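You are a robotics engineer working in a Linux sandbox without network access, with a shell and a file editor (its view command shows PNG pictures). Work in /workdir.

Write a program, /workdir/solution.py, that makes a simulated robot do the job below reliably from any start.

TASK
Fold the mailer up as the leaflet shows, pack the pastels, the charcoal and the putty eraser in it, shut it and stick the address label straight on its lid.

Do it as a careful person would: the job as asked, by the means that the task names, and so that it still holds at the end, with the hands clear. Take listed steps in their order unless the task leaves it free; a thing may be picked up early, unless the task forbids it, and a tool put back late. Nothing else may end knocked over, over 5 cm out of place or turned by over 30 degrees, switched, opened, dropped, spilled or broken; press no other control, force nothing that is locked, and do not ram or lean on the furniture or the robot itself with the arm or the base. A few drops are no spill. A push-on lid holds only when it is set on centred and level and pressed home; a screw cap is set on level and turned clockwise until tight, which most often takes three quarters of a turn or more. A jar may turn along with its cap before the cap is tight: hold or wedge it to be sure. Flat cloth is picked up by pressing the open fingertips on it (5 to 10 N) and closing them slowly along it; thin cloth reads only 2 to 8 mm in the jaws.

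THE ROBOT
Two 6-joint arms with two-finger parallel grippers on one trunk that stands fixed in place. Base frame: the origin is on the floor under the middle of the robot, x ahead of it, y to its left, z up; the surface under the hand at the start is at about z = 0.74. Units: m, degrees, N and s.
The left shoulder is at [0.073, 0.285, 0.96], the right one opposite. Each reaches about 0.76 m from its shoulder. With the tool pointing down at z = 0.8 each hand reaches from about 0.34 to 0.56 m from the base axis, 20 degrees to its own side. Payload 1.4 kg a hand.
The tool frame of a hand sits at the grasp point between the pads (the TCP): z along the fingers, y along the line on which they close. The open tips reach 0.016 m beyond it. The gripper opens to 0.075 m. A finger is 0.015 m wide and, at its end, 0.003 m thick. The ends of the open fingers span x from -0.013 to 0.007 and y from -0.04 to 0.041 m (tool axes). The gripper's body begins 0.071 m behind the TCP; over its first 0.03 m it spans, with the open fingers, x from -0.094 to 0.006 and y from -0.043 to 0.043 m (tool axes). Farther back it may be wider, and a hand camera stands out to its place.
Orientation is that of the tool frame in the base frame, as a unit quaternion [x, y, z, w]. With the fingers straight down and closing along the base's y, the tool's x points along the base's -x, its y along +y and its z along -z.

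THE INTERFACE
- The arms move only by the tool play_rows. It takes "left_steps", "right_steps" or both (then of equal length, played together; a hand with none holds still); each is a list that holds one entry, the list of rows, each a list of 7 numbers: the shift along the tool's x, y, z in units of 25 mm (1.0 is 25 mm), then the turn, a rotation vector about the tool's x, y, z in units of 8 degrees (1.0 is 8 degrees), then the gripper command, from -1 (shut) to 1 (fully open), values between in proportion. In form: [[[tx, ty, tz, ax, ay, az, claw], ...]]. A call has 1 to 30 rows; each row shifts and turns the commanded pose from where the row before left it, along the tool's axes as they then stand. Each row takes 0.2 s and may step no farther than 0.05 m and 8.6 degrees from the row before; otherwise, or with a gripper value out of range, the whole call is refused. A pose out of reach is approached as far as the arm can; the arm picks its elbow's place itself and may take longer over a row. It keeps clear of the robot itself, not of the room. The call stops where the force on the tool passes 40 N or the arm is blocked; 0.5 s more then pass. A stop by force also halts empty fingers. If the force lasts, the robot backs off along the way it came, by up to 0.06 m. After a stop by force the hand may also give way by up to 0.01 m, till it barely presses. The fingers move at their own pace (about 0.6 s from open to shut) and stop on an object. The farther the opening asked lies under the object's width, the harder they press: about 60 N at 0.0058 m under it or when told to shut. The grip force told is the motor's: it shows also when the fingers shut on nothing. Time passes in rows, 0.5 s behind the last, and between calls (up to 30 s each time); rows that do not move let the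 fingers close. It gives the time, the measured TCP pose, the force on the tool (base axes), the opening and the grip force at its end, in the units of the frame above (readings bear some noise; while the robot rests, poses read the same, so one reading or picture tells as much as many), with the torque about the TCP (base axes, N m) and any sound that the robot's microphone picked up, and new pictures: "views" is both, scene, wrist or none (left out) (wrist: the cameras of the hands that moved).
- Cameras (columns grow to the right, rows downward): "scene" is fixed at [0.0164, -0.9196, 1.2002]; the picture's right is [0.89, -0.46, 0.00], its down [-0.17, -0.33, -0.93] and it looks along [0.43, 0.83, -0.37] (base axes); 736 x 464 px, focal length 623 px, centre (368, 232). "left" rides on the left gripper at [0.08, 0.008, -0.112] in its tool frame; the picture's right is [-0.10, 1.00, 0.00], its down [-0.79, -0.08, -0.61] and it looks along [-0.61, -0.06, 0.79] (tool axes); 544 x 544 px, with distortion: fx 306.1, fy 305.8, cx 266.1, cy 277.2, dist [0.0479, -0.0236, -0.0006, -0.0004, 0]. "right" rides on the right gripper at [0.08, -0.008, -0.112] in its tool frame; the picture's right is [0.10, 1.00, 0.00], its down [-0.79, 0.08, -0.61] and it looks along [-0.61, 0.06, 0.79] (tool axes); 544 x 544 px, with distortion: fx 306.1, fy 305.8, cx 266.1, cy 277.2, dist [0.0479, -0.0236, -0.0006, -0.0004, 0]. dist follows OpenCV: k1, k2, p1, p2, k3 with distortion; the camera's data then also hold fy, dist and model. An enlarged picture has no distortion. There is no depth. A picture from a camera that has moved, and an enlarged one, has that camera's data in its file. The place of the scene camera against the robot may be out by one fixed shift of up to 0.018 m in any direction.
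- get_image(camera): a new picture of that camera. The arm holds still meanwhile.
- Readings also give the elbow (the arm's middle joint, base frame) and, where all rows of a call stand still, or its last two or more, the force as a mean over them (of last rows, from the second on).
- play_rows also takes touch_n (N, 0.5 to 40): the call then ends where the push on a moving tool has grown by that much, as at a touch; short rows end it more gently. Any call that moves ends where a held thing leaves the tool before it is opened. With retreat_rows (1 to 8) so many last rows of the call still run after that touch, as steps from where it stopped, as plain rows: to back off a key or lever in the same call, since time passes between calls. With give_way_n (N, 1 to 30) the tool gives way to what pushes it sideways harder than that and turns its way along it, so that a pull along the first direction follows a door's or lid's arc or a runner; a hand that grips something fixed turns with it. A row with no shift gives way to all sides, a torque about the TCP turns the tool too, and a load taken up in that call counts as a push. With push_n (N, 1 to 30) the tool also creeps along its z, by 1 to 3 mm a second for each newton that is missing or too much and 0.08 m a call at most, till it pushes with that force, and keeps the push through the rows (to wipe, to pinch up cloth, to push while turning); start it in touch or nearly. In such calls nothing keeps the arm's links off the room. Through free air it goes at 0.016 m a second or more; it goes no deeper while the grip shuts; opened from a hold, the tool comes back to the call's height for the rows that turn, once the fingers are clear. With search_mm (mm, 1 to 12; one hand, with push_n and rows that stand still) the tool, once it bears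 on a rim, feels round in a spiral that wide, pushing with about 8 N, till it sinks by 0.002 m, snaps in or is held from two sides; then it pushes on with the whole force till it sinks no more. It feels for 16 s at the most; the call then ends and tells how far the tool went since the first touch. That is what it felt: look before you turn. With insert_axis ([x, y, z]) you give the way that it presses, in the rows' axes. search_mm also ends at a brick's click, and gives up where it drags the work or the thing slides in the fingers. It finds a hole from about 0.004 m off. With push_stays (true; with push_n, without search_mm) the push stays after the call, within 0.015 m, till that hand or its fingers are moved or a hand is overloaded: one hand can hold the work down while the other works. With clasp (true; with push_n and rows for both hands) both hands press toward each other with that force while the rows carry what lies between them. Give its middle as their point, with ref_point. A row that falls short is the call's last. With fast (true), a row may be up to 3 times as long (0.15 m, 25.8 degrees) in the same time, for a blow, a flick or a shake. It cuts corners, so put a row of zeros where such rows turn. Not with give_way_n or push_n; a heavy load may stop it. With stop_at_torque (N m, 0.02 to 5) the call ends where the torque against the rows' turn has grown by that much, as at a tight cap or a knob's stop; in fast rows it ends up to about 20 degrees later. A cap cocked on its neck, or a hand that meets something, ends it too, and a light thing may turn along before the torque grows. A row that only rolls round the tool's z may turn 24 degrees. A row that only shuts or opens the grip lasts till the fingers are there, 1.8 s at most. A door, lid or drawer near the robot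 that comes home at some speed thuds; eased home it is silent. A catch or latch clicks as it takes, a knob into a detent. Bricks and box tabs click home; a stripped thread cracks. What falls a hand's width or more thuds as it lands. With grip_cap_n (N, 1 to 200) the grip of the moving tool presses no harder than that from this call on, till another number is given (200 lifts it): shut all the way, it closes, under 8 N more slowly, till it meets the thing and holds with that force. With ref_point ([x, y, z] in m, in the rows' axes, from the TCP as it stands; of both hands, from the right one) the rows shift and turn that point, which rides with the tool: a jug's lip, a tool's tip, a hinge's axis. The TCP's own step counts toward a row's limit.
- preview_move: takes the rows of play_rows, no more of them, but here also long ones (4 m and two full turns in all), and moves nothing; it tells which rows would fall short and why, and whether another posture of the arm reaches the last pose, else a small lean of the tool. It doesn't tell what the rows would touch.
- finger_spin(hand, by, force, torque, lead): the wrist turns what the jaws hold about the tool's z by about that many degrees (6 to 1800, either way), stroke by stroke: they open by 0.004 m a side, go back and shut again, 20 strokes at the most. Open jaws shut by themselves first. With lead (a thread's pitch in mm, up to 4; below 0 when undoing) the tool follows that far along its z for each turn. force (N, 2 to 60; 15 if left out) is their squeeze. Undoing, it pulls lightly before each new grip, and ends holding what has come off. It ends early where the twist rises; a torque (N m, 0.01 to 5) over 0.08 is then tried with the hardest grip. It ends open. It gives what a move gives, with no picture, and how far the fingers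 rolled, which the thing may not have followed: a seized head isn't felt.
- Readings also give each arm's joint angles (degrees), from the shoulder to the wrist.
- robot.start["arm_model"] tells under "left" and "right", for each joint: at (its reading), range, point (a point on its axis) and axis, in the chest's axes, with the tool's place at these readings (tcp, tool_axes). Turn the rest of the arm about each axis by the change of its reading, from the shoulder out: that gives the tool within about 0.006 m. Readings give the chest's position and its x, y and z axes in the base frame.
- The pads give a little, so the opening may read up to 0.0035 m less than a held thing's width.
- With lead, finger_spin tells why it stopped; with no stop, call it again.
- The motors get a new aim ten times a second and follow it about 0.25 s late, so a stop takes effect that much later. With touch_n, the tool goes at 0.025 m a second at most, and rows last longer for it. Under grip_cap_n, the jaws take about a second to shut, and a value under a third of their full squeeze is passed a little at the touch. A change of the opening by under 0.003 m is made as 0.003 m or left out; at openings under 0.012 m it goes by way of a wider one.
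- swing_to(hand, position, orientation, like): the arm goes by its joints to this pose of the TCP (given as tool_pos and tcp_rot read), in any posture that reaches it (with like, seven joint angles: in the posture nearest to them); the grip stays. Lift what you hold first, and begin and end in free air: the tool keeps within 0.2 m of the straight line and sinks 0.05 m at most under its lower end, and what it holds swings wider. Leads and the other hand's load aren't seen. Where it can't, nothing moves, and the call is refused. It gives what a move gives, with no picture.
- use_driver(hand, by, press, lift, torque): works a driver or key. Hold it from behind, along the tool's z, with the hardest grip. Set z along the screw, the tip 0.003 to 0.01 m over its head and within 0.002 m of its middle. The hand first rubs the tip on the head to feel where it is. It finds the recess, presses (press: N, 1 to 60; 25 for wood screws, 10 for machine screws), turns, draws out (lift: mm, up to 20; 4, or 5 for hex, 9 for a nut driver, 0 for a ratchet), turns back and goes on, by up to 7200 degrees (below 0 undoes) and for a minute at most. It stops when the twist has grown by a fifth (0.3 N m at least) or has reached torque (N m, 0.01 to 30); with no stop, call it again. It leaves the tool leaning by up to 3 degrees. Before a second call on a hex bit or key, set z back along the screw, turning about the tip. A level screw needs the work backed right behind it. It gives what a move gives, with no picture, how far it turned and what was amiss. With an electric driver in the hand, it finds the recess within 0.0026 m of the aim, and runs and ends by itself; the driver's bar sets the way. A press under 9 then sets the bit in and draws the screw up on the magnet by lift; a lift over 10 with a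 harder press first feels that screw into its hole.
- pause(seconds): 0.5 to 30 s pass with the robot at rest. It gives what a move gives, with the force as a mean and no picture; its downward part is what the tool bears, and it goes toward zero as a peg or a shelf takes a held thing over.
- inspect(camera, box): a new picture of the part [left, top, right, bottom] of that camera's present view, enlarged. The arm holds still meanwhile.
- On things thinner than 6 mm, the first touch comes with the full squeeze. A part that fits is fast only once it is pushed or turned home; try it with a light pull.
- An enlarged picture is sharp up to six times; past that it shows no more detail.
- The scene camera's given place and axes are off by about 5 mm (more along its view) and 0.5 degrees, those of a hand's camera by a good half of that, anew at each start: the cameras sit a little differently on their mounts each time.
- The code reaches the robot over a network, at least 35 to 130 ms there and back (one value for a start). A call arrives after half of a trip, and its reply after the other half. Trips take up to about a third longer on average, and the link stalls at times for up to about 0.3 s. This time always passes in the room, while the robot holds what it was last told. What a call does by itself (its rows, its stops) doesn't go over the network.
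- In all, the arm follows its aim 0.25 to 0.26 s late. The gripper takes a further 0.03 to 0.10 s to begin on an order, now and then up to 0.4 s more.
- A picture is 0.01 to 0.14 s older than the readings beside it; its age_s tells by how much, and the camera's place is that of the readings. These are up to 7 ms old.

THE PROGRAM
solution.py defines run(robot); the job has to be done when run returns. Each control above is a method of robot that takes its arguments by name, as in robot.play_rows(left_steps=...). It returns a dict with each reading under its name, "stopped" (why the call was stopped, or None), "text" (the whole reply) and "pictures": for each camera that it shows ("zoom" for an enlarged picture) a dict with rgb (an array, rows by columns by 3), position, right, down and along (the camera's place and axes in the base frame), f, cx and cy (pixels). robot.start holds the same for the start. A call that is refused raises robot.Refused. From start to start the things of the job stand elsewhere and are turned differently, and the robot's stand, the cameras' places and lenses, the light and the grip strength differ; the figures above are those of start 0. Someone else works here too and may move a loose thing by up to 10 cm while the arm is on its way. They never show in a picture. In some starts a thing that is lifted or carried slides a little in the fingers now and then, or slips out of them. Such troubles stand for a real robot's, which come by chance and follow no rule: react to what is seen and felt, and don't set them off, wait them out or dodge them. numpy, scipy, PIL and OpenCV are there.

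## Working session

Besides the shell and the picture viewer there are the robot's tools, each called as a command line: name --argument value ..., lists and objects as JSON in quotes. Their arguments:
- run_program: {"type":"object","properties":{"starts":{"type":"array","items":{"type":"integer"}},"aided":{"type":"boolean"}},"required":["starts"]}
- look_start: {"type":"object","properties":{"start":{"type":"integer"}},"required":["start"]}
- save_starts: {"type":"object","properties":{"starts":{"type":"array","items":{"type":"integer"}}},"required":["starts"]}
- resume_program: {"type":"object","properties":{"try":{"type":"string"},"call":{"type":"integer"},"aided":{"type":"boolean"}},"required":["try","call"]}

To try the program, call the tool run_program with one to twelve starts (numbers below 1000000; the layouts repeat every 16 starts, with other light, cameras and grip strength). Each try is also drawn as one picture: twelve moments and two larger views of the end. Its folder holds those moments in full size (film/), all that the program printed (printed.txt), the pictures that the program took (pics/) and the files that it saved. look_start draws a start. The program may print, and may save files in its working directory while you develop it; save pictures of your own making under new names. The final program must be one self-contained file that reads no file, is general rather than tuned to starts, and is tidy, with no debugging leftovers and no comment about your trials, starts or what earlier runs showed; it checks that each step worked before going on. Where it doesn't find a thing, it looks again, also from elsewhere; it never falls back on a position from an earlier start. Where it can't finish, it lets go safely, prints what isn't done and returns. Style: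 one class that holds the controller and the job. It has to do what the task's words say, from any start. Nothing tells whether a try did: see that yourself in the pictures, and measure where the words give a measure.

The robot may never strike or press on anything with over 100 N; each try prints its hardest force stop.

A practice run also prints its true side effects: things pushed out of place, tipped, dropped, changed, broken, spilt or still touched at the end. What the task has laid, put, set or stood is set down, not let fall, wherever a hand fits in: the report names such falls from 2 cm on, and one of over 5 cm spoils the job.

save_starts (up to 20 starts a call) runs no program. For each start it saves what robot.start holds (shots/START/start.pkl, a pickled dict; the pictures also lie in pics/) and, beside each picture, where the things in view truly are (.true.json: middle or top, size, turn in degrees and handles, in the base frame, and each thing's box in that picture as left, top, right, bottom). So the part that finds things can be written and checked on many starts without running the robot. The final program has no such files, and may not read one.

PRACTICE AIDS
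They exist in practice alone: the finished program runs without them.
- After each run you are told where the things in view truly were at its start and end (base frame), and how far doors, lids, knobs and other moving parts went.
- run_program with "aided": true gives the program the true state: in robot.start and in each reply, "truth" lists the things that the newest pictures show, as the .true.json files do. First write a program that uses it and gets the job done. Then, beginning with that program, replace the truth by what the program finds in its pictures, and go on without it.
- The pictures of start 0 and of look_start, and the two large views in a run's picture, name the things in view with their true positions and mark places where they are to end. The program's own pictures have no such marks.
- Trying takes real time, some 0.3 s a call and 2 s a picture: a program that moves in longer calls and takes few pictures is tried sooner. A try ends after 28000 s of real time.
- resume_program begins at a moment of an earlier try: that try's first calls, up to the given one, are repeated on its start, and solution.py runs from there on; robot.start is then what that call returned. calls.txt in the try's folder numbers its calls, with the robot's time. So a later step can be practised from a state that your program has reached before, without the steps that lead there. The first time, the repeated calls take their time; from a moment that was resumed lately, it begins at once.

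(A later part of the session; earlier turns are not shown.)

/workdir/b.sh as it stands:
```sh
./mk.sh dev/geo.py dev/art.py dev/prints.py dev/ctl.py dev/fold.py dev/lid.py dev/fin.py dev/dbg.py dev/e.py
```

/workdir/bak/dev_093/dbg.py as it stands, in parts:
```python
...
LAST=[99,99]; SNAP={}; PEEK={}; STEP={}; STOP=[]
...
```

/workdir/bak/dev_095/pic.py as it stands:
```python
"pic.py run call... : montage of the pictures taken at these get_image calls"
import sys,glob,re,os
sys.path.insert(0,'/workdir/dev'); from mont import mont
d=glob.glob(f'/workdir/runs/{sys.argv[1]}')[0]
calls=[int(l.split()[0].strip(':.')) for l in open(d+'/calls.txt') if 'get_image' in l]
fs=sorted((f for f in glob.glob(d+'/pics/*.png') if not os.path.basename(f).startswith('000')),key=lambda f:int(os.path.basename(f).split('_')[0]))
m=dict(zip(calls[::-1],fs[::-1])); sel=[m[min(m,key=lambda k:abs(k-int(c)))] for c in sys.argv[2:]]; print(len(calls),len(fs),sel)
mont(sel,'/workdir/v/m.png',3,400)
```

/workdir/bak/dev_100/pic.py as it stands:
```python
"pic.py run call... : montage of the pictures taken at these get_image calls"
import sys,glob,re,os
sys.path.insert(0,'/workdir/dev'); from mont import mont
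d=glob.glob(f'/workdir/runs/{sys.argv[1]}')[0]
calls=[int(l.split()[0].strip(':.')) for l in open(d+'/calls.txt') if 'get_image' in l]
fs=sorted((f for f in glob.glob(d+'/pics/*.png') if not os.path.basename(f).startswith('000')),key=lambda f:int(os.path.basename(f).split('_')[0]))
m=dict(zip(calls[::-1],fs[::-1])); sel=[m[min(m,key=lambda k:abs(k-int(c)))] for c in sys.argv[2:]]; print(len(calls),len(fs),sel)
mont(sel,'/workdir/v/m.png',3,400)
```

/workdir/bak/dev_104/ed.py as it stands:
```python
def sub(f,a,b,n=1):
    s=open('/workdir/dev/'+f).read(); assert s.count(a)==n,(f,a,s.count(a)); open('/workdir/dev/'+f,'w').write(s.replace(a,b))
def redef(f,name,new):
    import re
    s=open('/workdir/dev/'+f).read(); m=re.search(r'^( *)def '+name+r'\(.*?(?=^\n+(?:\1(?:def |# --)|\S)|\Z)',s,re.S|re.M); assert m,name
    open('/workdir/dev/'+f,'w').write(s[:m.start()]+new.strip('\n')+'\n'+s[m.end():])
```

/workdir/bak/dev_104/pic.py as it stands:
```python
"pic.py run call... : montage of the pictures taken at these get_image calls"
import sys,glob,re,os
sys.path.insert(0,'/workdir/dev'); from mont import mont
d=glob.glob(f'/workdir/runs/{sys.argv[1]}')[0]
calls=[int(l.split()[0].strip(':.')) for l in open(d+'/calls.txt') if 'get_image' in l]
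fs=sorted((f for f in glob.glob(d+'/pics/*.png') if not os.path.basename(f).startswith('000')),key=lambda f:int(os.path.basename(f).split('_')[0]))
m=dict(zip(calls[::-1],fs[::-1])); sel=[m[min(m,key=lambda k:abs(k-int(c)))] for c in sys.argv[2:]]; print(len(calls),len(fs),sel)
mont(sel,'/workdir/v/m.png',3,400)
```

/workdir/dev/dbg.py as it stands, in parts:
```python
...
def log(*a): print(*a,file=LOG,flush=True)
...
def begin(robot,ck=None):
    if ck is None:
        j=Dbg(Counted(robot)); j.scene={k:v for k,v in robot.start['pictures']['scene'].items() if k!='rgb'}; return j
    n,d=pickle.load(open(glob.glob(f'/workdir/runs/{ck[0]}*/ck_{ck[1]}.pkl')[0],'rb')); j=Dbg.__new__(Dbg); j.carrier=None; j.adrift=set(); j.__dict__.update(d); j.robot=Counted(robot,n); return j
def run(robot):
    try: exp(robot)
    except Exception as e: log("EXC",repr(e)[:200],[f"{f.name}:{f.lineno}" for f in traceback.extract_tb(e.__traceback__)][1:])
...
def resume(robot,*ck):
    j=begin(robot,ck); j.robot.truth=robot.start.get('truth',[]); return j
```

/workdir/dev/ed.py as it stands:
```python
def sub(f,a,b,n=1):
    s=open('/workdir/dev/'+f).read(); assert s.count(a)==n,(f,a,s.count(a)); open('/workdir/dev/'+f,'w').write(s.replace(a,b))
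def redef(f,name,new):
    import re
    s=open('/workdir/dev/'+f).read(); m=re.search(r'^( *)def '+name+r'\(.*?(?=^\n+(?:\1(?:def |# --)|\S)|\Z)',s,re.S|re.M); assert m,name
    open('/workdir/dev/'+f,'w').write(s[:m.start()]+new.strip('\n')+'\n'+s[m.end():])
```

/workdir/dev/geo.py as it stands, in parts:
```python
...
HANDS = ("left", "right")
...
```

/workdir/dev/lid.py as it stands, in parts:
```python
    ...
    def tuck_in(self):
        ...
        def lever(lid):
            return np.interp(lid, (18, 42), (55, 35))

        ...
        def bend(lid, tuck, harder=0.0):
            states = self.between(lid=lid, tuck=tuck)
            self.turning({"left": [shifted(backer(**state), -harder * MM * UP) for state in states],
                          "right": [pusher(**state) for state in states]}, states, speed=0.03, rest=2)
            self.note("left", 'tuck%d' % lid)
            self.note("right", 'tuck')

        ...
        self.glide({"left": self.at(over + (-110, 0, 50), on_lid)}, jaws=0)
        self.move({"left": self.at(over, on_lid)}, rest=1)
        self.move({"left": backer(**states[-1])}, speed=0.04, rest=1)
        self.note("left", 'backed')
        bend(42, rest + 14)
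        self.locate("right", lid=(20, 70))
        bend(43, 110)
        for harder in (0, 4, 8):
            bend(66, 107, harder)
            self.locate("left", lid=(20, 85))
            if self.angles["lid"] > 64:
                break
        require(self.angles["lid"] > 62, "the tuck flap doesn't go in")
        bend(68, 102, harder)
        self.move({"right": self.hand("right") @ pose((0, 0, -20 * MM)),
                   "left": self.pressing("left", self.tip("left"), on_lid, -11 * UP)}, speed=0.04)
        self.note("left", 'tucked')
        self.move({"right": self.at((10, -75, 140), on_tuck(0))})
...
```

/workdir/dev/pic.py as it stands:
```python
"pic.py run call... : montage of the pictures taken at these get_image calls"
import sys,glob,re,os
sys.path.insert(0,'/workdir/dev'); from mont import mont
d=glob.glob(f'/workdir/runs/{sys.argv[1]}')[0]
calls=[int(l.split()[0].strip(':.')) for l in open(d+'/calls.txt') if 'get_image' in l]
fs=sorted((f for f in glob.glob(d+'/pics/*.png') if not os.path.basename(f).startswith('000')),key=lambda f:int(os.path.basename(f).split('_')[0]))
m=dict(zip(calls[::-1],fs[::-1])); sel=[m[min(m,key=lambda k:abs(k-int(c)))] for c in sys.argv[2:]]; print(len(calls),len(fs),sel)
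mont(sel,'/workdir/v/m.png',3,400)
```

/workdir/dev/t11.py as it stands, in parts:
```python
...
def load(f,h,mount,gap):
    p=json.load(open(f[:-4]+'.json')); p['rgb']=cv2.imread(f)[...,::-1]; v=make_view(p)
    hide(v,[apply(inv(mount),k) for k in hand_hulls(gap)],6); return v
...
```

```bash
cd /workdir && cat dev/fold.py
```

```text
    # ------------------------------------------------------------ ways to handle card

    def crease(self, name, **angles):
        """A crease's frame (mm) in the mailer's: x along it, y toward its flap when flat, z to the inner side."""
        panel = PANELS[name]
        frame = panel_poses({**self.angles, **angles})[panel.parent] @ pose(
            panel.pivot, np.column_stack([panel.axis, np.cross(UP, panel.axis), UP]))
        return pose(frame[:3, 3] / MM, frame[:3, :3])

    def hover(self, h, point, R, height=110, **options):
        self.glide({h: self.at((point[0], point[1], height), R)}, **options)

    def hold(self, h, point, R, force=22, height=110):
        """Pins the mailer to the table with the shut fingertips."""
        self.hover(h, point, R, height, jaws=0)
        self.move({h: self.at((*point, 10), R)}, rest=1)
        self.move({h: [self.at((*point, 2), R), self.pressing(h, (*point, 3), R, (0, 0, -force))]}, speed=0.04)
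        self.pin = np.array([*point, 3.0])
        self.note(h, 'hold')

    def lift_off(self, *hands, height=110):
        """Takes the load off the hands, then lifts them straight up."""
        rests = {h: self.hand(h) for h in hands}
        self.move({h: [shifted(T, (0, 0, 5 * MM)), shifted(T, (0, 0, TABLE + height * MM - apply(T, POINT)[2]))]
                   for h, T in rests.items()})

    def toward_pin(self, point, force, most=0.6):
        """The force, with its level part turned toward the finger that holds the mailer so that this won't spin."""
        level, way = force * (1, 1, 0), unit((self.pin - point) * (1, 1, 0))
        side = np.cross(UP, level)
        return force + side * np.clip(way @ side / max(way @ level, 1e-6), -most, most)

    def drag(self, goal, across, level):
        """Slides the mailer to `goal` under a fingertip of each hand, `across` from its middle and at that `level` (mm)."""
        ahead = {h: 350 + level - apply(self.mailer, (s * across * MM, 0, 0))[0] / MM for h, s in SIDE.items()}
        spots = {h: np.array([s * across, np.clip(ahead[h], -40, max(40, ahead[h] - level - 55)), level]) for h, s in SIDE.items()}
        R = {h: ry(SIDE[h] * 10) @ rx(5) @ down(-90) for h in HANDS}
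        self.glide({h: self.at(spots[h] + (0, 0, 100 - level / 2), R[h]) for h in HANDS}, jaws=0, rest=2)
        self.locate("right")
        self.move({h: self.at(spots[h] + (0, 0, 7), R[h]) for h in HANDS}, rest=1)
        self.move({h: [self.pressing(h, spots[h], R[h], -force * UP) for force in (4, 14)] for h in HANDS}, speed=0.04)
        start, paths, touch = self.mailer, {h: [] for h in HANDS}, {h: self.tip(h) * MM for h in HANDS}
        for u in np.linspace(0, 1, 6):
            self.mailer = blend(start, goal, u)
            for h in HANDS:
                way = (apply(goal, touch[h]) - apply(start, touch[h])) @ self.mailer[:3, :3]
                pull = 7 * way / max(np.linalg.norm(way), 10 * MM)
                paths[h].append(self.pressing(h, touch[h] / MM, R[h], pull - 15 * UP))
        self.mailer = start
        self.move(paths, speed=0.08, rest=1)
        self.mailer = goal
        for _ in range(5):
            miss = {h: (apply(goal, touch[h]) - apply(self.hand(h), POINT)) * (1, 1, 0) for h in HANDS}
            if max(map(np.linalg.norm, miss.values())) < 3 * MM:
                break
            self.move({h: shifted(self.goal[h], miss[h]) for h in HANDS}, speed=0.05)
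        self.lift_off(*HANDS, height=110 + level / 2)

    def at_home(self, within):
        miss = inv(self.home) @ self.mailer
        return np.linalg.norm(miss[:2, 3]) < within * MM and abs(yaw_of(miss)) < within / 2.8

    def slide_home(self, across, level, within):
        for _ in range(4):
            if self.at_home(within):
                return
            self.drag(self.home, across, level)
            self.park("left")
            self.side_view("right")
        require(self.at_home(1.5 * within), "the mailer won't slide to its working place")

    def pry(self, h, name, along, edge, upright, rise, slack=2.5, press=28):
        """Lifts a flat flap with one hand: a fingertip pins the card at the crease, the other squeezes the flap's
        cut edge, and the hand rolls about the first."""
        C, gap = self.crease(name), min(edge + 6, 74)
        axis, out = C[:3, 0], C[:3, 1]
        side = np.sign(upright[:, 1] @ out)
        corner = -0.007 * np.sign(upright[2, 0]) * (abs(upright[2, 0]) > 0.1)
        outer, R = np.array([corner, side * gap / 2 * MM, TIP]), turn(axis, -2.4) @ upright
        middle, foot, doubt = outer * (1, 0, 1), apply(C, (along, edge + slack, -1.5)), {}

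        def rolled(angle):
            return self.pressing(h, pin, turn(axis, angle) @ R, -press * UP, inner, crease_moment(name, angle) * axis)

        self.glide({h: self.at(foot + 100 * UP, rx(15) @ R, outer)}, jaws=gap)
        for bias in (1.2, 1.2, 1.5, 0.9, 1.2, 1.5):
            self.move({h: self.at(foot + 30 * UP, R, outer)}, jaws=gap, rest=2)
            self.locate(h, **doubt)
            if self.angles[name] > 9:
                return
            over, doubt = self.at(foot + 7 * UP, R, outer), {name: (0, 30)}
            self.move({h: over}, speed=0.08, rest=1)
            self.settle(h, over, local=outer)
            spot = apply(inv(self.mailer) @ self.goal[h], middle) / MM * (1, 1, 0) - 1.5 * UP
            self.move({h: [self.at(spot, R, middle)] * 3 + [self.pressing(h, spot, R, (3 - press) * UP, middle, moment * axis)
                                                            for moment in (0.3, bias)]}, speed=0.03, rest=1)
            self.note(h, 'down', outer)
            self.move({h: shifted(self.goal[h], np.clip(self.force(h)[2] - press, -6, 4) / 2 * MM * UP)})
            self.jaws(h, gap - 20, grip_cap_n=9, rest=6)
            inner = np.array([corner, -side * self.gap(h) / 2, TIP])
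            pin, spare = self.tip(h, inner) * (1, 1, 0) + 3 * UP, self.gap(h) / MM - edge
            self.note(h, 'pinned', inner)
            if spare > -5:
                flex = self.goal[h][:3, 3] - rolled(0)[:3, 3]
                for angles, squeeze in (((2, 4, 8), 9), (np.linspace(8, rise, 13), 13)):
                    self.turning({h: [shifted(rolled(angle), flex * (1 - angle / rise)) for angle in angles]},
                                 [{name: angle} for angle in angles], speed=0.06, rest=1, grip_cap_n=squeeze)
                    self.note(h, 'pried' if squeeze > 9 else 'lifted', inner)
                if self.gap(h) > (edge - 9) * MM:
                    self.dwell(h, 'held', 8)
                    self.angles[name] = 15
                    return
            self.angles[name] = 0
            self.withdraw(h, opening=gap, by=25)
            foot = foot + out * (2.5 if spare < -13 else min(spare + 1.5, 0))
        raise Unfinished(f"the {name} flap can't be lifted")

    def hook(self, h, name, along, edge, upright, end, depth=12):
        """Hooks the shut fingers behind the edge of a flap that stands a little up, and pulls it up to `end`."""
        C, begin = self.crease(name), self.angles[name]
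        axis, out = C[:3, 0], C[:3, 1]

        def behind(angle, off=0.0):
            roll = turn(axis, np.interp(angle, (begin, 40, 100), (0, 3, 55)))
            point = apply(C @ pose(R=rx(angle)), (along, edge, -1.5)) + roll @ ((3.5 + off) * out - depth * UP)
            return point + UP * max(0, 3 - point[2]), roll @ upright

        point, R = behind(begin, 2)
        self.hover(h, point, R, height=70, jaws=0)
        self.move({h: self.at(point + 35 * UP, R)}, rest=2)
        self.locate(h, **{name: (0, 40)})
        begin = self.angles[name]
        point, R = behind(begin, 2)
        self.move({h: self.at(point + 20 * UP, R)}, rest=1)
        self.settle(h, self.at(point + 20 * UP, R))
        self.move({h: self.at(point, R)}, speed=0.05, rest=1)
        self.note(h, 'behind')
        angles, path = np.linspace(begin, end, 11), []
        for angle in angles:
            point, R = behind(angle)
            pull = max(crease_moment(name, angle, begin) / (edge * MM), 2)
            force = C[:3, :3] @ rx(angle) @ (0, -pull * np.interp(angle, (70, 100), (1, 2)), pull)
            path.append(self.pressing(h, point, R, self.toward_pin(point, force, np.interp(angle, (70, 100), (0.6, 0)))))
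        self.turning({h: path}, [{name: angle} for angle in angles], speed=0.06)
        for _ in range(3):
            miss = (self.tip(h) - point) @ out + 4
            self.note(h, 'hooked %.0f' % miss)
            if miss < 3:
                break
            self.move({h: shifted(self.goal[h], self.mailer[:3, :3] @ out * -min(1.5 * miss, 12) * MM)}, speed=0.05, rest=1)
        lag = np.linalg.norm(apply(self.goal[h], POINT) - apply(self.hand(h), POINT))
        require(lag > 12 * MM, f"the fingers have slipped off the {name} wall")

    def turning(self, paths, states, **options):
        """Moves the hands while the creases pass through these states."""
        self.move(paths, **options)
        self.angles.update(states[-1])

    def withdraw(self, h, opening, by):
        """Unloads a hand, opens it and draws it back along its fingers."""
        T = self.hand(h)
        self.move({h: [T @ pose((0, 0, -2 * MM))] * 3}, jaws=[self.opening[h]] * 2 + [opening], rest=2)
        self.move({h: T @ pose((0, 0, -by * MM))}, grip_cap_n=200)

    def fold(self, h, name, along, edge, upright, end, leans=(0, 20)):
        """Gets under a flap that stands a little up and carries it round to the angle `end`."""
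        C = self.crease(name)
        out = C[:3, 1]
        self.hover(h, apply(C, (along, edge + 10, 0)), turn(C[:3, 0], -leans[0]) @ upright, jaws=0, rest=2)
        self.locate(h, **{name: (0, 100)})
        begin = self.angles[name]
        depth = min(14.0, edge * np.sin(np.radians(begin)) - 6.5)
        path, angles = [], np.linspace(begin, end, int((end - begin) / 9) + 2)
        for angle in angles:
            flap = C @ pose(R=rx(angle))
            R = turn(C[:3, 0], -np.interp(angle, (begin, 70), leans)) @ upright
            slant = np.radians(max(80 - angle, 0))
            point = apply(flap, (along, edge - depth * np.cos(slant), -3.5 - depth * np.sin(slant)))
            force = flap[:3, :3] @ (0, -2, crease_moment(name, angle, begin) / ((edge - depth / 2) * MM))
            path.append(self.pressing(h, point, R, self.toward_pin(point, force)))
            if angle == begin:
                self.move({h: self.at(point + 13 * out + 20 * UP, R)})
                self.move({h: self.at(point + 11 * out, R)}, speed=0.05)
        self.turning({h: path}, [{name: angle} for angle in angles], speed=0.08)
        self.dwell(h, 'folded')
        back = [apply(C @ pose(R=rx(angle)), (along, reach, -3.5)) for angle, reach in
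                ((end - 20, edge - depth + 3), (end - 45, edge), (end - 65, edge + 25))]
        self.turning({h: [self.at(point, R) for point in back]},
                     [{name: angle} for angle in (end - 20, end - 45, 0.6 * end)], speed=0.1)
        self.note(h, 'let go')

    def dwell(self, h, tag, seconds=20):
        self.take(self.robot.pause(seconds=seconds))
        self.note(h, tag)

    def held(self, grip, **angles):
        """The hand's pose in the mailer's frame (mm) when it has `grip` and the creases stand at `angles`."""
        T = panel_poses({**self.angles, **angles})[grip.panel] @ grip.pose
        return T[:3, 3] / MM, T[:3, :3]

    def pinch(self, h, grip, opening=45, **angles):
        """Comes down along a flap and takes it by its faces, which sets its crease to `angles`."""
        now, (point, R) = self.held(grip)[0], self.held(grip, **angles)
        self.glide({h: self.at(now - 100 * R[:, 2], R)}, jaws=opening, grip_cap_n=200)
        self.move({h: self.at(now, R)}, rest=1)
        self.holding[h] = grip.panel
        self.turning({h: [self.at(point, R)]}, [angles], jaws=0, speed=0.04, rest=3)
        self.note(h, 'pinched')
        require(MM < self.gap(h) < 9 * MM, f"the fingers have missed the {grip.panel} panel")

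    def against(self, name, angle, spot, R, off=0.0):
        """Where the shut fingertips are when they lie against a flap's outer face at `spot` of the flat blank."""
        P = panel_poses({**self.angles, name: angle})[name]
        ribs = RIBS @ R.T @ P[:3, :3] + np.array([*spot, 0]) * MM
        over = inside(PANELS[name].shape, ribs[:, :2])
        return apply(P, (spot[0] * MM, spot[1] * MM, -ribs[over, 2].max() - off * MM)) / MM, P[:3, 2]

    def push_round(self, h, name, spot, turned, end, way_in):
        """Pushes a flap that stands in the air round its crease and holds it there till the fold has set."""
        rest = self.angles[name]
        radius = np.linalg.norm(np.cross(np.array([*spot, 1.5]) * MM - PANELS[name].pivot, PANELS[name].axis))
        start = self.against(name, rest, spot, turned(rest), off=15)[0]
        self.glide({h: self.at(start + way_in, turned(rest))}, jaws=0)
        self.move({h: self.at(start, turned(rest))}, rest=1)
        self.note(h, 'behind')
        angles, path = np.linspace(rest, end, int((end - rest) / 10) + 2), []
        for angle in angles:
            point, normal = self.against(name, angle, spot, turned(angle))
            path.append(self.pressing(h, point, turned(angle), normal * crease_moment(name, min(angle - rest, 50)) / radius))
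        self.turning({h: path}, [{name: angle} for angle in angles], speed=0.08)
        for _ in range(3):
            miss = (point - self.tip(h)) @ normal
            self.note(h, 'miss %.0f' % miss)
            if miss < 2:
                break
            self.move({h: shifted(self.goal[h], self.mailer[:3, :3] @ normal * min(1.5 * miss, 12) * MM)}, speed=0.05)
        self.dwell(h, 'bent')
        angles = np.linspace(end, 0.6 * end - 15, 6)[1:]
        self.turning({h: [self.at(self.against(name, angle, spot, turned(angle))[0], turned(angle)) for angle in angles]},
                     [{name: max(angle, 0.6 * end)} for angle in angles])
        self.move({h: shifted(self.goal[h] @ pose((0, 0, -35 * MM)), 25 * MM * UP)})
        self.note(h, 'let go')

    def clamp(self, h, lean=25, front=89):
        """Holds the mailer by its front wall, slides it to its working place and presses it to the table."""
        s, upright = SIDE[h], 89 if self.locked else 92
        if self.holding.get(h) != "front" or h in self.adrift:
            self.release(*HANDS)
            self.clamping = grip_on("front", (s * 45, -105), (-s * np.tan(np.radians(lean)), 1), (s, 0))
            self.pinch(h, self.clamping, front=upright)
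        elif self.at_home(10):
            return
        self.carrier, grip = None, self.clamping
        self.mailer = self.home
        self.move({h: self.at(*self.held(grip, front=upright))}, speed=0.06, rest=1)
        self.settle(h, self.goal[h], within=3 * MM)
        self.turning({h: [self.pressing(h, *self.held(grip, front=front), -18 * UP)]}, [{"front": front}], speed=0.04)
        self.attach(h)
        self.pin = self.held(grip)[0]
        self.note(h, 'clamped')

    def release(self, *hands):
        """Has these hands let go of the front wall or the lid and stand back."""
        for h in hands:
            panel = self.holding.pop(h, None)
            if self.carrier and self.carrier[0] == h:
                self.carrier = None
            if panel == "lid":
                T, way = self.hand(h), (self.mailer[:3, 0] * SIDE[h] * 95 + 35 * UP) * MM
                upright = pose(T[:3, 3], self.at(*self.held(LID_GRIP[h], back=88, lid=-8))[:3, :3])
                self.move({h: T}, jaws=75, rest=3)
                self.move({h: shifted(upright, way)})
            elif panel:
                self.withdraw(h, opening=35, by=60 if panel == "front" else 75)
            self.park(h)

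    def leave(self, h, height=150):
        self.lift_off(h, height=height)
        self.park(h)

    # ------------------------------------------------------------ the steps

    def square_up(self):
        """Lays the blank square between the label feeder and the goods; one whose lid would catch on the leaflet is
        turned short of it first."""
        if self.label is None:
            self.find_label()
        if apply(self.mailer, WING_CORNER)[1] < self.label[1, 3] - 0.497:
            self.work_at(min(0.37, self.label[0, 3] - 0.02))
            self.slide_home(130, 3, within=10)
        self.work_at(0.37)
        self.slide_home(130, 3, within=7)

    def work_at(self, x, aside=0.0, yaw=-90):
        y = self.label[1, 3] - 0.35
        self.home = flat_pose(min(x, self.label[0, 3] + 0.08), np.clip(y + aside, min(y, -0.09), max(y, 0.13)), yaw)

    def front_wall(self, h):
        g, s = OTHER[h], SIDE[h]
        if self.angles["front"] < 9:
            if not self.at_home(10):
                self.square_up()
            self.park(g)
            self.pry(h, "front", -s * 40, 70.3, ry(s * 25) @ down(90 - 90 * s), 41, slack=0.5)
            self.withdraw(h, opening=75, by=25)
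            self.glide({h: self.at((s * 60, -90, 130), down(90 - 90 * s))}, rest=2)
            self.locate(h, front=(0, 40))
            self.park(h)
            require(self.angles["front"] > 8, "the front wall has fallen flat again")
        self.hold(g, (-s * 42, 24), rx(5) @ ry(-s * 38) @ down(90 + 90 * s), height=110)
        self.fold(h, "front", -s * 32, 70.3, ry(s * 30) @ down(90 - 90 * s), 156)
        self.leave(h, 130)
        self.lift_off(g, height=130)
        self.angles.update(fearL=-26, fearR=-26)
        self.side_view(g, front=(0, 125))
        require(self.angles["front"] > 72, "the front wall doesn't stand")

    def fold_ear(self, h, name, spot, turned, way_in, look):
        """Bends an ear so far that it springs back to nearly square."""
        look(h, **{name: (-50, 110 if self.angles[name] > 20 else 25)})
        for end in (142, 149):
            if self.angles[name] < 81.5:
                self.push_round(h, name, spot, turned, end if self.angles[name] > 66 else 142, way_in)
                self.lift_off(h, height=120)
                look(h, **{name: (-50, 120)})
        require(self.angles[name] > 72, "an ear isn't folded in")

    def front_ear(self, h):
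        s = SIDE[h]

        def turned(angle):
            swing, out, forward = (np.interp(angle, (-30, 10, 40, 120), k)
                                   for k in ((64, 42, 35, 35), (28, 32, 35, 35), (3, 10, 8, 0)))
            return rx(forward) @ ry(s * out) @ down(-90 + s * swing)

        self.work_at(0.405)
        self.clamp(OTHER[h], front=87)
        self.fold_ear(h, "fear" + h[0].upper(), (s * 135, -85), turned, (s * 40, 0, 60), self.side_view)

    def back_wall(self, h):
        """One hand pulls the wall upright by its ear; the other then takes the lid by a wing and bends the wall over."""
        g, s = OTHER[h], SIDE[h]
        self.work_at(0.37)
        if self.angles["back"] < 38:
            self.clamp(g, front=92)
            self.park(h)
            if self.angles["back"] < 9:
                self.pry(h, "back", s * 108, 67.6, down(90 - 90 * s), 38)
                self.withdraw(h, opening=75, by=32)
            self.hook(h, "back", s * 116, 67, ry(s * 25) @ down(90 - 90 * s), 104)
            self.angles["back"] = 98
            taken = any(self.tried(self.catch_lid, g) for _ in range(2))
            eased = {h: self.hand(h) @ pose((0, 0, -3 * MM))}
            self.move({**eased, g: self.propping(g, 98, 0, 50, 12)} if taken else eased, speed=0.05)
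            self.move({h: self.goal[h] @ pose((0, 0, -40 * MM))})
            self.leave(h, 170)
            require(taken, "the lid can't be caught")
        else:
            self.take_lid(g)
        self.note(g, 'has it')
        states = np.linspace((98, 0), (140, -34), 6)[1:]
        self.turning({g: [self.propping(g, a, b, 0.55 * a, 14) for a, b in states]},
                     [{"back": a, "lid": b} for a, b in states], speed=0.06)
        self.dwell(g, 'bent')
        states = np.linspace((140, -34), (92, -24), 6)[1:]
        self.turning({g: [self.propping(g, a, b, 82, 12) for a, b in states]},
                     [{"back": a, "lid": b} for a, b in states], speed=0.06, rest=2)
        self.note(g, 'propped')
        self.attach(g)

    def catch_lid(self, h):
        self.release(h)
        self.tried(self.side_view, h, back=(60, 115), lid=(-15, 15))
        self.pinch(h, LID_GRIP[h], 75)

    def take_lid(self, h):
        if self.holding.get(h) != "lid":
            self.release(*HANDS)
            self.pinch(h, LID_GRIP[h], 75, back=88, lid=-8)
        elif h not in self.adrift:
            return
        self.carrier = None
        self.turning({h: [self.propping(h, 92, -24, 82, 12)]}, [{"back": 92, "lid": -24}], speed=0.05)
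        self.attach(h)

    def propping(self, h, back, lid, rest, weight):
        """The pose in which a hand that pinches the lid holds the back wall at an angle and presses it to the table."""
        point, R = self.held(LID_GRIP[h], back=back, lid=lid)
        wall, hinge = crease_moment("back", back, rest), crease_moment("lid", lid)
        arm = rx(back) @ (0, 0.0711, 0)
        force = np.array([0, (-weight * arm[1] - wall + hinge) / arm[2], -weight])
        moment = np.array([hinge, 0, 0]) - np.cross(point * MM - arm - (point[0] * MM, 0.059, 0), force)
        return self.pressing(h, point, R, force, moment=moment)

    def prop(self, h):
        """Holds the mailer by its lid, with the back wall upright, and slides it to its working place."""
        self.take_lid(h)
        self.side_view(OTHER[h], back=(50, 115), lid=(-40, 30))
        if not self.at_home(8):
            self.carrier = None
            self.move({h: self.propping(h, 90, -24, 86, 2)}, speed=0.05, rest=1)
            self.mailer = self.home
            self.move({h: self.propping(h, 90, -24, 86, 2)}, speed=0.04, rest=1)
            self.settle(h, self.at(*self.held(LID_GRIP[h], back=90, lid=-24)), within=4 * MM, tries=2)
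            self.note(h, 'slid home')
            self.turning({h: [self.propping(h, 92, -24, 82, 12)]}, [{"back": 92, "lid": -24}], speed=0.05, rest=1)
            self.attach(h)
            self.note(h, 'rehomed')

    def true_up(self, h, **doubt):
        """Looks at the back wall, which the other hand holds, and has that hand set it upright."""
        g = OTHER[h]
        for _ in range(4):
            self.side_view(h, back=(50, 115), lid=(-40, 30), **doubt)
            miss = self.angles["back"] - (88.5 if self.angles["bear" + h[0].upper()] > 66 else 87)
            if abs(miss) < 2.5:
                break
            self.carrier = None
            self.move({g: shifted(self.goal[g], self.mailer[:3, 1] * np.clip(miss, -12, 12) * MM)}, speed=0.04)
            self.attach(g)

    def back_ear(self, h, look):
        s = SIDE[h]

        def turned(angle):
            swing, out, forward = (np.interp(angle, (-15, 25, 70, 120), k)
                                   for k in ((-20, -5, 30, 55), (52, 56, 45, 45), (-8, 18, 32, 24)))
            return rx(forward) @ ry(s * out) @ down(-90 + s * swing)

        self.fold_ear(h, "bear" + h[0].upper(), (s * 134, 97), turned, (s * 42, -5, 32), look)

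    def beside(self, h, x, z, lean, push=0, lift=0, deep=False):
        """A pose over a side; in a `deep` one the whole inner wall fits between the fingers."""
        s, (y, R) = SIDE[h], (-22, rx(-10) @ OVER_SIDE) if deep else (-8, OVER_SIDE)
        return self.pressing(h, (s * x, y, z), ry(s * lean) @ R, np.array([s * push, 0, lift]))

    def trace(self, h, way, deep=False, **options):
        names = [part + h[0].upper() for part in ("outer", "top", "inner")]
        self.turning({h: [self.beside(h, *row[:3], *row[4:6], deep) for row in way]},
                     [dict(zip(names, row[6:])) for row in way], jaws=[row[3] for row in way], **options)

    def raise_side(self, h):
        """Pries the side's end up, gets a finger behind it and swings the whole side up."""
        name = "inner" + h[0].upper()
        if self.angles[name] < 9:
            self.pry(h, name, 8 * SIDE[h], 68, OVER_SIDE, 42, slack=3.5)
            self.withdraw(h, opening=75, by=30)
        self.glide({h: self.beside(h, 225, 100, 0)}, jaws=72, grip_cap_n=200, rest=2)
        self.locate(h, **{name: (0, 40)})
        require(self.angles[name] > 8, "the inner wall has fallen flat again")
        start = self.beside(h, *RAISING[0, :3])
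        self.move({h: shifted(start, 30 * MM * UP)})
        self.move({h: start}, speed=0.06, rest=1)
        self.settle(h, start, within=1.5 * MM, tries=2)
        self.note(h, 'behind')
        self.trace(h, RAISING[1:], speed=0.06)
        self.note(h, 'raised')

    def crease_side(self, h):
        """Pinches the side down to the crease at its top and bends it there, so that it will fold at both creases."""
        self.glide({h: self.beside(h, *RAISING[-1, :3], deep=True)})
        self.trace(h, CREASING[:1], deep=True, speed=0.08, rest=1)
        self.note(h, 'inserted')
        self.settle(h, self.goal[h], within=2 * MM, tries=1)
        self.jaws(h, 0, rest=4)
        self.note(h, 'pinched')
        require(MM < self.gap(h) < 9 * MM, f"the fingers have missed the {h} side")
        self.trace(h, CREASING[1:], deep=True, speed=0.06)
        self.note(h, 'creased')

    def roll_side(self, h):
        """One finger rolls the inner wall over the ears while the other backs the outer wall; both then squeeze it home."""
        self.glide({h: self.beside(h, *ROLLING[0, :3])}, jaws=60, grip_cap_n=200)
        self.trace(h, ROLLING[1:], speed=0.045, rest=3)
        self.note(h, 'forked')
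        self.trace(h, [(95, 15, 0, 0, 0, 0, 90, 80, 100)], rest=5)
        self.note(h, 'squeezed')
        self.jaws(h, 0, grip_cap_n=14, rest=2)
        for forces in (10, 18), (22, 27):
            self.trace(h, [(95, 12, 0, 0, 0, -force, 90, 85, 95) for force in forces], speed=0.03, rest=1)
            self.note(h, 'slid')
            if self.clicks:
                break
        self.withdraw(h, opening=30, by=90)

    def side_wall(self, h):
        outer, top, inner = (self.angles[part + h[0].upper()] for part in ("outer", "top", "inner"))
        self.park(h)
        if outer < 15:
            self.raise_side(h)
            self.crease_side(h)
        elif top + inner < 45:
            self.glide({h: self.beside(h, 215, 135, 33)}, jaws=60, grip_cap_n=200)
            self.crease_side(h)
        self.roll_side(h)

    def press_side(self, h):
        s, names = SIDE[h], [part + h[0].upper() for part in ("outer", "top", "inner")]
        R = rx(8) @ down(90 - 90 * s)
        self.glide({h: self.at((s * 95, 0, 100), R)}, jaws=0)
        self.move({h: self.at((s * 95, 0, 81), R)}, rest=1)
        self.turning({h: [self.pressing(h, (s * 94, 0, 74), R, -force * UP) for force in (5, 28)]},
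                     [dict(zip(names, (90, 88, 92)))] * 2, speed=0.03, rest=1)
        self.note(h, 'pressed')
        self.lift_off(h, height=130)

    def side(self, h):
        """Folds a back ear in and rolls that side over its ears, while the other hand holds the mailer."""
        g, tag = OTHER[h], h[0].upper()
        if self.locked:
            self.work_at(min(0.37, self.label[0, 3] + 0.04), SIDE[h] * 0.04, -94 if h == "right" else -90)
            self.clamp(g, front=86)
        else:
            self.prop(g)
        look = self.side_view if self.locked else self.true_up
        if self.angles["bear" + tag] < 66:
            self.back_ear(h, look)
        else:
            look(h)
        if self.locked:
            self.work_at(0.37, SIDE[h] * 0.04)
            self.clamp(g, front=86)
        else:
            self.move({g: shifted(self.goal[g], -4 * MM * UP)})
        self.clicks = 0
        self.side_wall(h)
        if self.locked:
            self.release(g)
        for _ in range(2):
            self.press_side(h)
            if self.clicks:
                break
        else:
            self.angles.update({"top" + tag: 35, "inner" + tag: 70})
            self.side_view(h, **{"outer" + tag: (0, 95)})
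            require(self.angles["outer" + tag] > 80, f"the {h} side's tabs haven't clicked home")
        self.lock(front=89.4, back=89.5, **{part + tag: angle for part, angle in SIDE_HOME.items()})
        self.park(h)
        self.release(g)
        self.side_view(h, lid=(-40, 30))

    def lock(self, **angles):
        self.angles.update(angles)
        self.locked.update(angles)
```

```bash
cd /workdir && cat >> dev/dbg.py <<'EOF'
def auto(robot,pattern):
    "resume from the checkpoint that matches robot.start"
    best=None
    for f in glob.glob('/workdir/runs/'+pattern):
        r=pickle.load(open(f,'rb'))[1]['reply']
        e=sum(np.abs(np.subtract(r[h+'_joint angles'],robot.start[h+'_joint angles'])).sum() for h in HANDS)+abs(r['t']-robot.start['t'])
        if best is None or e<best[0]: best=e,f
    log('auto',best); f=best[1]
    return resume(robot,f.split('/')[3],os.path.basename(f)[3:-4])
EOF
sed -i "s#glob.glob(f'/workdir/runs/{ck\[0\]}\*/ck_{ck\[1\]}.pkl')\[0\]#sorted(glob.glob(f'/workdir/runs/{ck[0]}*/ck_{ck[1]}.pkl'),key=len)[0]#" dev/dbg.py
python3 - <<'EOF'
exec(open('dev/ed.py').read())
sub('lid.py',"return np.interp(lid, (18, 42), (55, 35))","return np.interp(lid, (18, 42), (55, 45))")
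sub('lid.py',"            bend(66, 107, harder)\n","            bend(66, 109, harder)\n")
EOF
cat > dev/e.py <<'EOF'
def exp(robot):
    j=auto(robot,'105_*/ck_15.pkl'); LAST[:]=16,0; STEP[2]=1; j.run(15)
EOF
./b.sh; awk '/===== 5/{f=1} f' runs/105_start95/log.txt | cut -c1-230 | head -40; awk '/===== 5/{f=1} f' runs/105_start79/log.txt | cut -c1-230 | head -14
```

```text
built
===== 5 fold up the back wall call 144 t 353.2 09:59:44
148 SEE l 0.84/125 mv -0.3,0.3,0.1 err 0,-9,-0 
151 down l p -108.1,129.1,-5.0 d 11,6,-16 F 2,-1,25 g73 M(0.374,0.032,0.741,-90.0,t0) 
153 pinned l p -107.9,56.4,-2.4 d 11,7,-19 F 3,0,26 g71 
154 lifted l p -107.5,53.3,-3.1 d 8,-5,-14 F 1,2,23 g71 back=7
155 pried l p -105.7,53.2,-4.4 d -5,-47,-25 F 0,4,21 g64 back=36 bearL=5
156 held l p -106.2,82.5,15.6 d -5,-44,-31 F -0,2,21 g64 
   # 157 play_rows stopped in row 4 (left hand): the force on the tool passed its limit at 40 N (the readings are from after the stop); the commanded pose is now the measured one stopped in row 4 (left hand): the force on the tool
157 TROUBLE stopped in row 4 (left hand): the force on the tool passed its limit at 40 N (the readings are from after the stop); the commanded pose is now the measured one ['back_wall:1354', 'withdraw:1167', 'move:827', 'after_hal
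164 SEE l 0.89/313 mv 2.6,-1.8,0.1 err 1,-9,0 back=12 lid=-3
172 pinched r p 43.1,-59.4,49.6 d 2,2,-2 F 2,-4,1 g2 M(0.37,0.035,0.753,-90.0,t10) back=12 front=82
175 clamped r p 57.9,-63.8,37.4 d 8,-3,-4 F 2,-2,4 g2 M(0.369,0.016,0.748,-90.0,t3) front=92 outerL=4
178 SEE l no fit
178 TROUBLE the mailer isn't seen where it was ['back_wall:1355', 'hook:1136', 'locate:934', 'require:707']
184 SEE l 0.70/297 mv 12.3,-5.4,0.3 err -1,-7,0 back=9(12) lid=3 fearL=82(86) outerL=0(3)
188 clamped r p 57.9,-64.5,37.4 d 8,-2,-4 F -1,0,3 g2 M(0.367,0.017,0.748,-90.0,t3) 
192 SEE l 0.62/208 mv 12.0,-3.9,0.5 err -1,-5,1 front=87(92) back=13 outerL=0(3)
197 behind l p -116.9,130.5,6.6 d 1,-0,-4 F -0,-0,2 g0 bearL=2 lid=-2
198 hooked 10 l p -114.2,62.1,60.5 d -24,-50,-60 F 1,5,15 g0 M(0.362,0.016,0.748,-89.0,t3) back=77 bearL=44
199 hooked -2 l p -113.2,49.9,60.6 d -25,-50,-60 F -1,2,16 g0 back=87 bearL=46
204 SEE r 0.48/282 mv -6.5,-1.0,0.9 err -6,-7,1 back=92(86) lid=12(-1) bearL=0(48) outerL=0(8)
207 pinched r p 75.6,40.3,125.0 d 0,3,-0 F 1,0,2 g0 M(0.371,0.012,0.756,-84.0,t9) outerL=9 wingR=-1
207 TROUBLE the fingers have missed the lid panel ['catch_lid:1379', 'pinch:1214', 'require:707']
212 SEE r 0.46/367 mv -5.6,17.5,11.4 err -21,-2,4 back=78(84) lid=12(-2) bearL=0(46) outerL=0(10)
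215 pinched r p 83.2,75.6,124.2 d -7,-1,1 F 4,-7,2 g34 M(0.386,0.007,0.758,-76.0,t10) back=83 bearL=44 lid=9 outerL=10 wingR=7
215 TROUBLE the fingers have missed the lid panel ['catch_lid:1379', 'pinch:1214', 'require:707']
219 TROUBLE the lid can't be caught ['back_wall:1362', 'require:707']
220 TROUBLE the right hand can't reach [ 0.486 -0.109  0.902] ['let_go:1950', 'release:1277', 'move:816', 'plan:851', 'require:707']
226 SEE r 0.87/299 mv -16.1,-52.9,-1.9 err -3,-6,-0 back=44 lid=-1
227 TROUBLE the right hand can't reach [ 0.513 -0.095  0.901]: [ 12.  79.   1. 109.  38. 269.] ['back_wall:1364', 'take_lid:1384', 'pinch:1209', 'glide:863', 'posture:789']
229 SEE r 0.87/399 mv 1.1,-1.7,0.3 err -2,-8,-0 back=43 lid=0
===== 5 fold up the back wall call 152 t 358.5 09:59:54
156 SEE l 0.83/131 mv -0.2,1.1,0.1 err 1,-8,0 
159 down l p -108.5,128.2,-5.5 d 9,6,-15 F 3,-1,26 g74 M(0.373,0.033,0.741,-90.0,t0) 
161 pinned l p -107.8,55.5,-3.0 d 9,6,-17 F 1,-3,28 g72 
162 lifted l p -106.9,51.9,-3.6 d 6,-4,-13 F 2,3,25 g72 back=7
163 pried l p -104.9,52.7,-4.4 d -6,-47,-25 F -2,4,21 g64 back=37 bearL=5
164 held l p -105.4,82.5,16.0 d -6,-44,-31 F -2,3,20 g64 
169 SEE l 0.79/240 mv -0.1,-1.2,0.4 err 1,-9,0 back=10
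174 behind l p -116.1,129.4,4.9 d 0,1,-2 F -0,-1,2 g0 M(0.371,0.034,0.741,-89.0,t0) back=12 bearL=0 lid=-2
175 hooked -0 l p -112.8,51.8,58.6 d -23,-50,-59 F -3,1,18 g0 back=98 bearL=7
180 SEE r 0.83/202 mv -2.1,-3.8,0.1 err -1,-12,0 back=99 lid=-2 bearL=0(8)
183 pinched r p 75.3,42.5,126.2 d 1,-1,-1 F -0,1,2 g2 M(0.369,0.035,0.743,-90.0,t1) bearL=8 lid=-1 wingR=-1
187 has it r p 77.0,29.1,118.3 d 16,-28,-20 F 1,1,11 g2 M(0.368,0.035,0.741,-90.0,t0) back=107 lid=-11
189 bent r p 80.1,-23.1,89.7 d 20,-27,-24 F 1,0,11 g2 M(0.359,0.031,0.741,-89.0,t0) back=146 bearR=-23 lid=-43 wingR=0
```

resume_program --try "105_start61" --call 465 --aided true

```text
start 61: the program ran to its end; ended at 1241 s after 31 calls; force stops 0; side effects: none; picture: runs/106_start61/film.png
truly, at the start (base frame, m): mailer middle [0.376, 0.023, 0.741], turned -99.0 degrees; pastels middle [0.502, -0.299, 0.757], turned -73.0 degrees; mailer inside top [0.38, 0.023, 0.743], turned -99.0 degrees; charcoal middle [0.429, -0.317, 0.756], turned -79.0 degrees; putty eraser middle [0.369, -0.342, 0.756], turned -68.0 degrees; label middle [0.398, 0.38, 0.815], turned -90.0 degrees; mailer front wall middle [0.283, 0.038, 0.741], turned to 0.0 degrees (shut 90.0, open 0.0); mailer right front ear middle [0.265, -0.082, 0.741], turned to -0.0 degrees (shut 90.0, open 0.0); mailer left front ear middle [0.303, 0.158, 0.741], turned to -0.0 degrees (shut 90.0, open 0.0); mailer right inner wall middle [0.343, -0.185, 0.741], turned to 0.0 degrees (shut 90.0, open 0.0); mailer right wall top middle [0.349, -0.147, 0.741], turned to 0.0 degrees (shut 90.0, open 0.0); mailer right outer wall middle [0.355, -0.109, 0.741], turned to -0.0 degrees (shut 90.0, open 0.0); mailer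 left outer wall middle [0.397, 0.156, 0.741], turned to -0.0 degrees (shut 90.0, open 0.0); picking board middle [0.439, -0.315, 0.744], turned -76.0 degrees; mailer right back ear middle [0.449, -0.111, 0.741], turned to 0.0 degrees (shut 90.0, open 0.0); mailer back wall middle [0.469, 0.008, 0.741], turned to -0.0 degrees (shut 90.0, open 0.0)
truly, at the end (base frame, m): label middle [0.398, 0.38, 0.815], turned -90.0 degrees; mailer right wall top middle [0.378, -0.099, 0.813], turned to 89.5 degrees (shut 90.0, open 0.0); mailer right lid wing middle [0.38, -0.091, 0.784], turned to 89.2 degrees (shut 90.0, open 0.0); mailer right outer wall middle [0.378, -0.102, 0.777], turned to 89.6 degrees (shut 90.0, open 0.0); mailer lid middle [0.38, -0.004, 0.81], turned to 91.5 degrees (shut 90.0, open 0.0); label feeder middle [0.424, 0.38, 0.777], turned -90.0 degrees; mailer front wall middle [0.32, -0.003, 0.777], turned to 89.4 degrees (shut 90.0, open 0.0); mailer tuck flap middle [0.323, -0.003, 0.776], turned to 88.1 degrees (shut 90.0, open 0.0); mailer back wall middle [0.438, -0.004, 0.777], turned to 90.8 degrees (shut 90.0, open 0.0); picking board middle [0.439, -0.315, 0.744], turned -76.0 degrees; mailer left wall top middle [0.38, 0.091, 0.813], turned to 86.9 degrees (shut 90.0, open 0.0); mailer left lid wing middle [0.381, 0.084, 0.784], turned to 89.2 degrees (shut 90.0, open 0.0); mailer left inner wall middle [0.38, 0.088, 0.778], turned to 92.5 degrees (shut 90.0, open 0.0); mailer left outer wall middle [0.38, 0.095, 0.777], turned to 89.6 degrees (shut 90.0, open 0.0); folded orange t-shirt middle [0.422, 0.585, 0.771], turned -89.0 degrees; folded orange t-shirt middle [0.431, 0.578, 0.75], turned -91.0 degrees
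truly, parts that move: mailer front wall turns from 90 (shut) to 0 (open) degrees: 0 at the start, 0 to 153.7 on the way, 89.4 at the end; mailer right front ear turns from 90 (shut) to 0 (open) degrees: -0 at the start, -53.9 to 138.3 on the way, 89.5 at the end; mailer left front ear turns from 90 (shut) to 0 (open) degrees: -0 at the start, -53.9 to 149 on the way, 89.5 at the end; mailer right inner wall turns from 90 (shut) to 0 (open) degrees: 0 at the start, 0 to 106.6 on the way, 89.9 at the end; mailer right wall top turns from 90 (shut) to 0 (open) degrees: 0 at the start, -0.1 to 98.8 on the way, 89.5 at the end; mailer right outer wall turns from 90 (shut) to 0 (open) degrees: -0 at the start, -0 to 90.1 on the way, 89.6 at the end; mailer left outer wall turns from 90 (shut) to 0 (open) degrees: -0 at the start, -0.9 to 90.3 on the way, 89.6 at the end; mailer right back ear turns from 90 (shut) to 0 (open) degrees: 0 at the start, -18.2 to 143 on the way, 89.5 at the end
```

```bash
cd /workdir; cut -c1-200 runs/106_start61/log.txt
```

```text
auto (np.float64(0.0), '/workdir/runs/105_start61/ck_15.pkl')
===== 15 shut the lid call 465 t 1153.0 11:32:22
472 SEE r 0.81/246 mv -8.3,4.5,0.6 err -3,4,-0 lid=-2(-5) tuck=70(64) topR=86(90) innerR=93(90)
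475 st0 r p -5.2,4.5,195.3 d -1,0,2 F -5,3,1 g0 M(0.393,-0.003,0.741,-92.0,t0) lid=5 tuck=74
476 st1 r p -4.9,-16.6,179.9 d 0,-1,1 F -4,4,1 g0 lid=15 tuck=80
476 lowered r p -4.9,-16.6,179.9 d 0,-1,1 F -4,4,1 g0 
479 backed l p 5.0,39.1,121.3 d 0,-7,3 F 2,7,0 g0 M(0.386,-0.003,0.741,-91.0,t0) back=91 lid=14 tuck=81
480 tuck42 l p 5.1,27.1,103.3 d -2,-6,2 F 2,7,1 g0 M(0.385,-0.003,0.741,-91.0,t0) lid=39 tuck=89 wingR=88
480 tuck r p -4.4,-53.6,137.8 d 1,-0,-1 F -1,-0,3 g0 
481 SEE r 0.86/205 mv 3.4,-6.8,-0.2 err -0,5,-1 lid=42(39) tuck=84(89) topR=86(90) wingL=82(88)
482 tuck43 l p 3.5,24.9,103.1 d -5,-20,-3 F 2,7,4 g0 M(0.382,-0.004,0.741,-91.0,t0) lid=42 tuck=112
482 tuck r p -4.6,-41.3,123.6 d 8,6,3 F 1,-5,2 g0 
483 st0 l p 3.9,19.4,96.0 d -6,-15,-3 F 1,8,5 g0 lid=56 tuck=116 wingL=88
484 st1 l p 4.4,17.2,90.6 d -8,-12,-6 F 1,6,7 g0 lid=65 tuck=118
484 tuck66 l p 4.4,17.2,90.6 d -8,-12,-6 F 1,6,7 g0 
484 tuck r p 1.3,-49.0,85.2 d -1,7,7 F 0,-2,2 g0 
485 SEE l 0.97/140 mv 3.3,-9.3,0.5 err 2,-1,-1 lid=66 tuck=109(118) topR=86(90) wingL=82(89)
486 tuck68 l p 2.3,20.6,87.0 d -3,-11,-1 F 1,7,1 g0 M(0.38,-0.004,0.741,-91.0,t0) lid=72 tuck=103 wingR=89
486 tuck r p -1.3,-52.9,81.8 d 1,2,4 F -1,-0,-0 g0 
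487 tucked l p -0.1,20.0,80.4 d -11,-0,-7 F 4,1,5 g0 M(0.379,-0.004,0.741,-91.0,t0) lid=80 tuck=98
490 down r p 2.6,-38.0,71.5 d -3,-3,-2 F 1,1,4 g0 lid=91 tuck=89 wingL=89
492 home r p 6.1,-39.0,65.7 d 23,-30,-22 F 3,-3,20 g0 lid=92 topR=90 tuck=88
496 SEE r 0.69/316 mv -4.9,2.2,1.0 err -3,4,0 lid=87(92) topR=86(90) innerR=93(90)
===== 16 lay the label on the lid call 496 t 1241.2 11:34:10
EXC SystemError('last') ['exp:2142', 'run:2004', 'starting:2049']
```

```bash
cd /workdir && python3 dev/pic.py 105_start95 164 178 184 192 204 226; sed -n '156,178p' runs/105_start95/calls.txt | cut -c1-150; grep -n "clamped\|pinched r" runs/105_start95/log.txt | head -8 | cut -c1-160
```

```text
35 35 ['/workdir/runs/105_start95/pics/197_left.png', '/workdir/runs/105_start95/pics/213_left.png', '/workdir/runs/105_start95/pics/219_left.png', '/workdir/runs/105_start95/pics/228_left.png', '/workdir/runs/105_start95/pics/241_right.png', '/workdir/runs/105_start95/pics/265_right.png']
156 392.0 s pause
157 393.6 s play_rows
158 395.2 s play_rows
159 396.1 s play_rows
160 398.1 s play_rows
161 403.4 s play_rows
162 404.3 s swing_to
163 408.2 s play_rows
164 408.3 s get_image
165 412.9 s play_rows
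166 414.8 s play_rows
167 415.9 s play_rows
168 421.3 s play_rows
169 422.2 s swing_to
170 427.2 s play_rows
171 428.9 s play_rows
172 430.6 s play_rows
173 431.6 s play_rows
174 432.7 s play_rows
175 433.9 s play_rows
176 437.6 s play_rows
177 439.1 s play_rows
178 439.2 s get_image
38:113 clamped l p -48.7,-65.2,44.5 d -17,-14,-9 F 0,1,19 g3 M(0.373,0.032,0.742,-91.0,t0) front=87
46:131 pinched r p 46.6,-58.9,48.3 d -2,2,-1 F 3,-3,1 g3 M(0.37,0.033,0.742,-91.0,t0) front=92
47:133 clamped r p 48.6,-62.7,45.0 d 19,-13,-12 F -1,-0,22 g3 M(0.374,0.032,0.742,-90.0,t0) front=88
64:172 pinched r p 43.1,-59.4,49.6 d 2,2,-2 F 2,-4,1 g2 M(0.37,0.035,0.753,-90.0,t10) back=12 front=82
65:175 clamped r p 57.9,-63.8,37.4 d 8,-3,-4 F 2,-2,4 g2 M(0.369,0.016,0.748,-90.0,t3) front=92 outerL=4
69:188 clamped r p 57.9,-64.5,37.4 d 8,-2,-4 F -1,0,3 g2 M(0.367,0.017,0.748,-90.0,t3) 
75:207 pinched r p 75.6,40.3,125.0 d 0,3,-0 F 1,0,2 g0 M(0.371,0.012,0.756,-84.0,t9) outerL=9 wingR=-1
78:215 pinched r p 83.2,75.6,124.2 d -7,-1,1 F 4,-7,2 g34 M(0.386,0.007,0.758,-76.0,t10) back=83 bearL=44 lid=9 outerL=10 wingR=7
```

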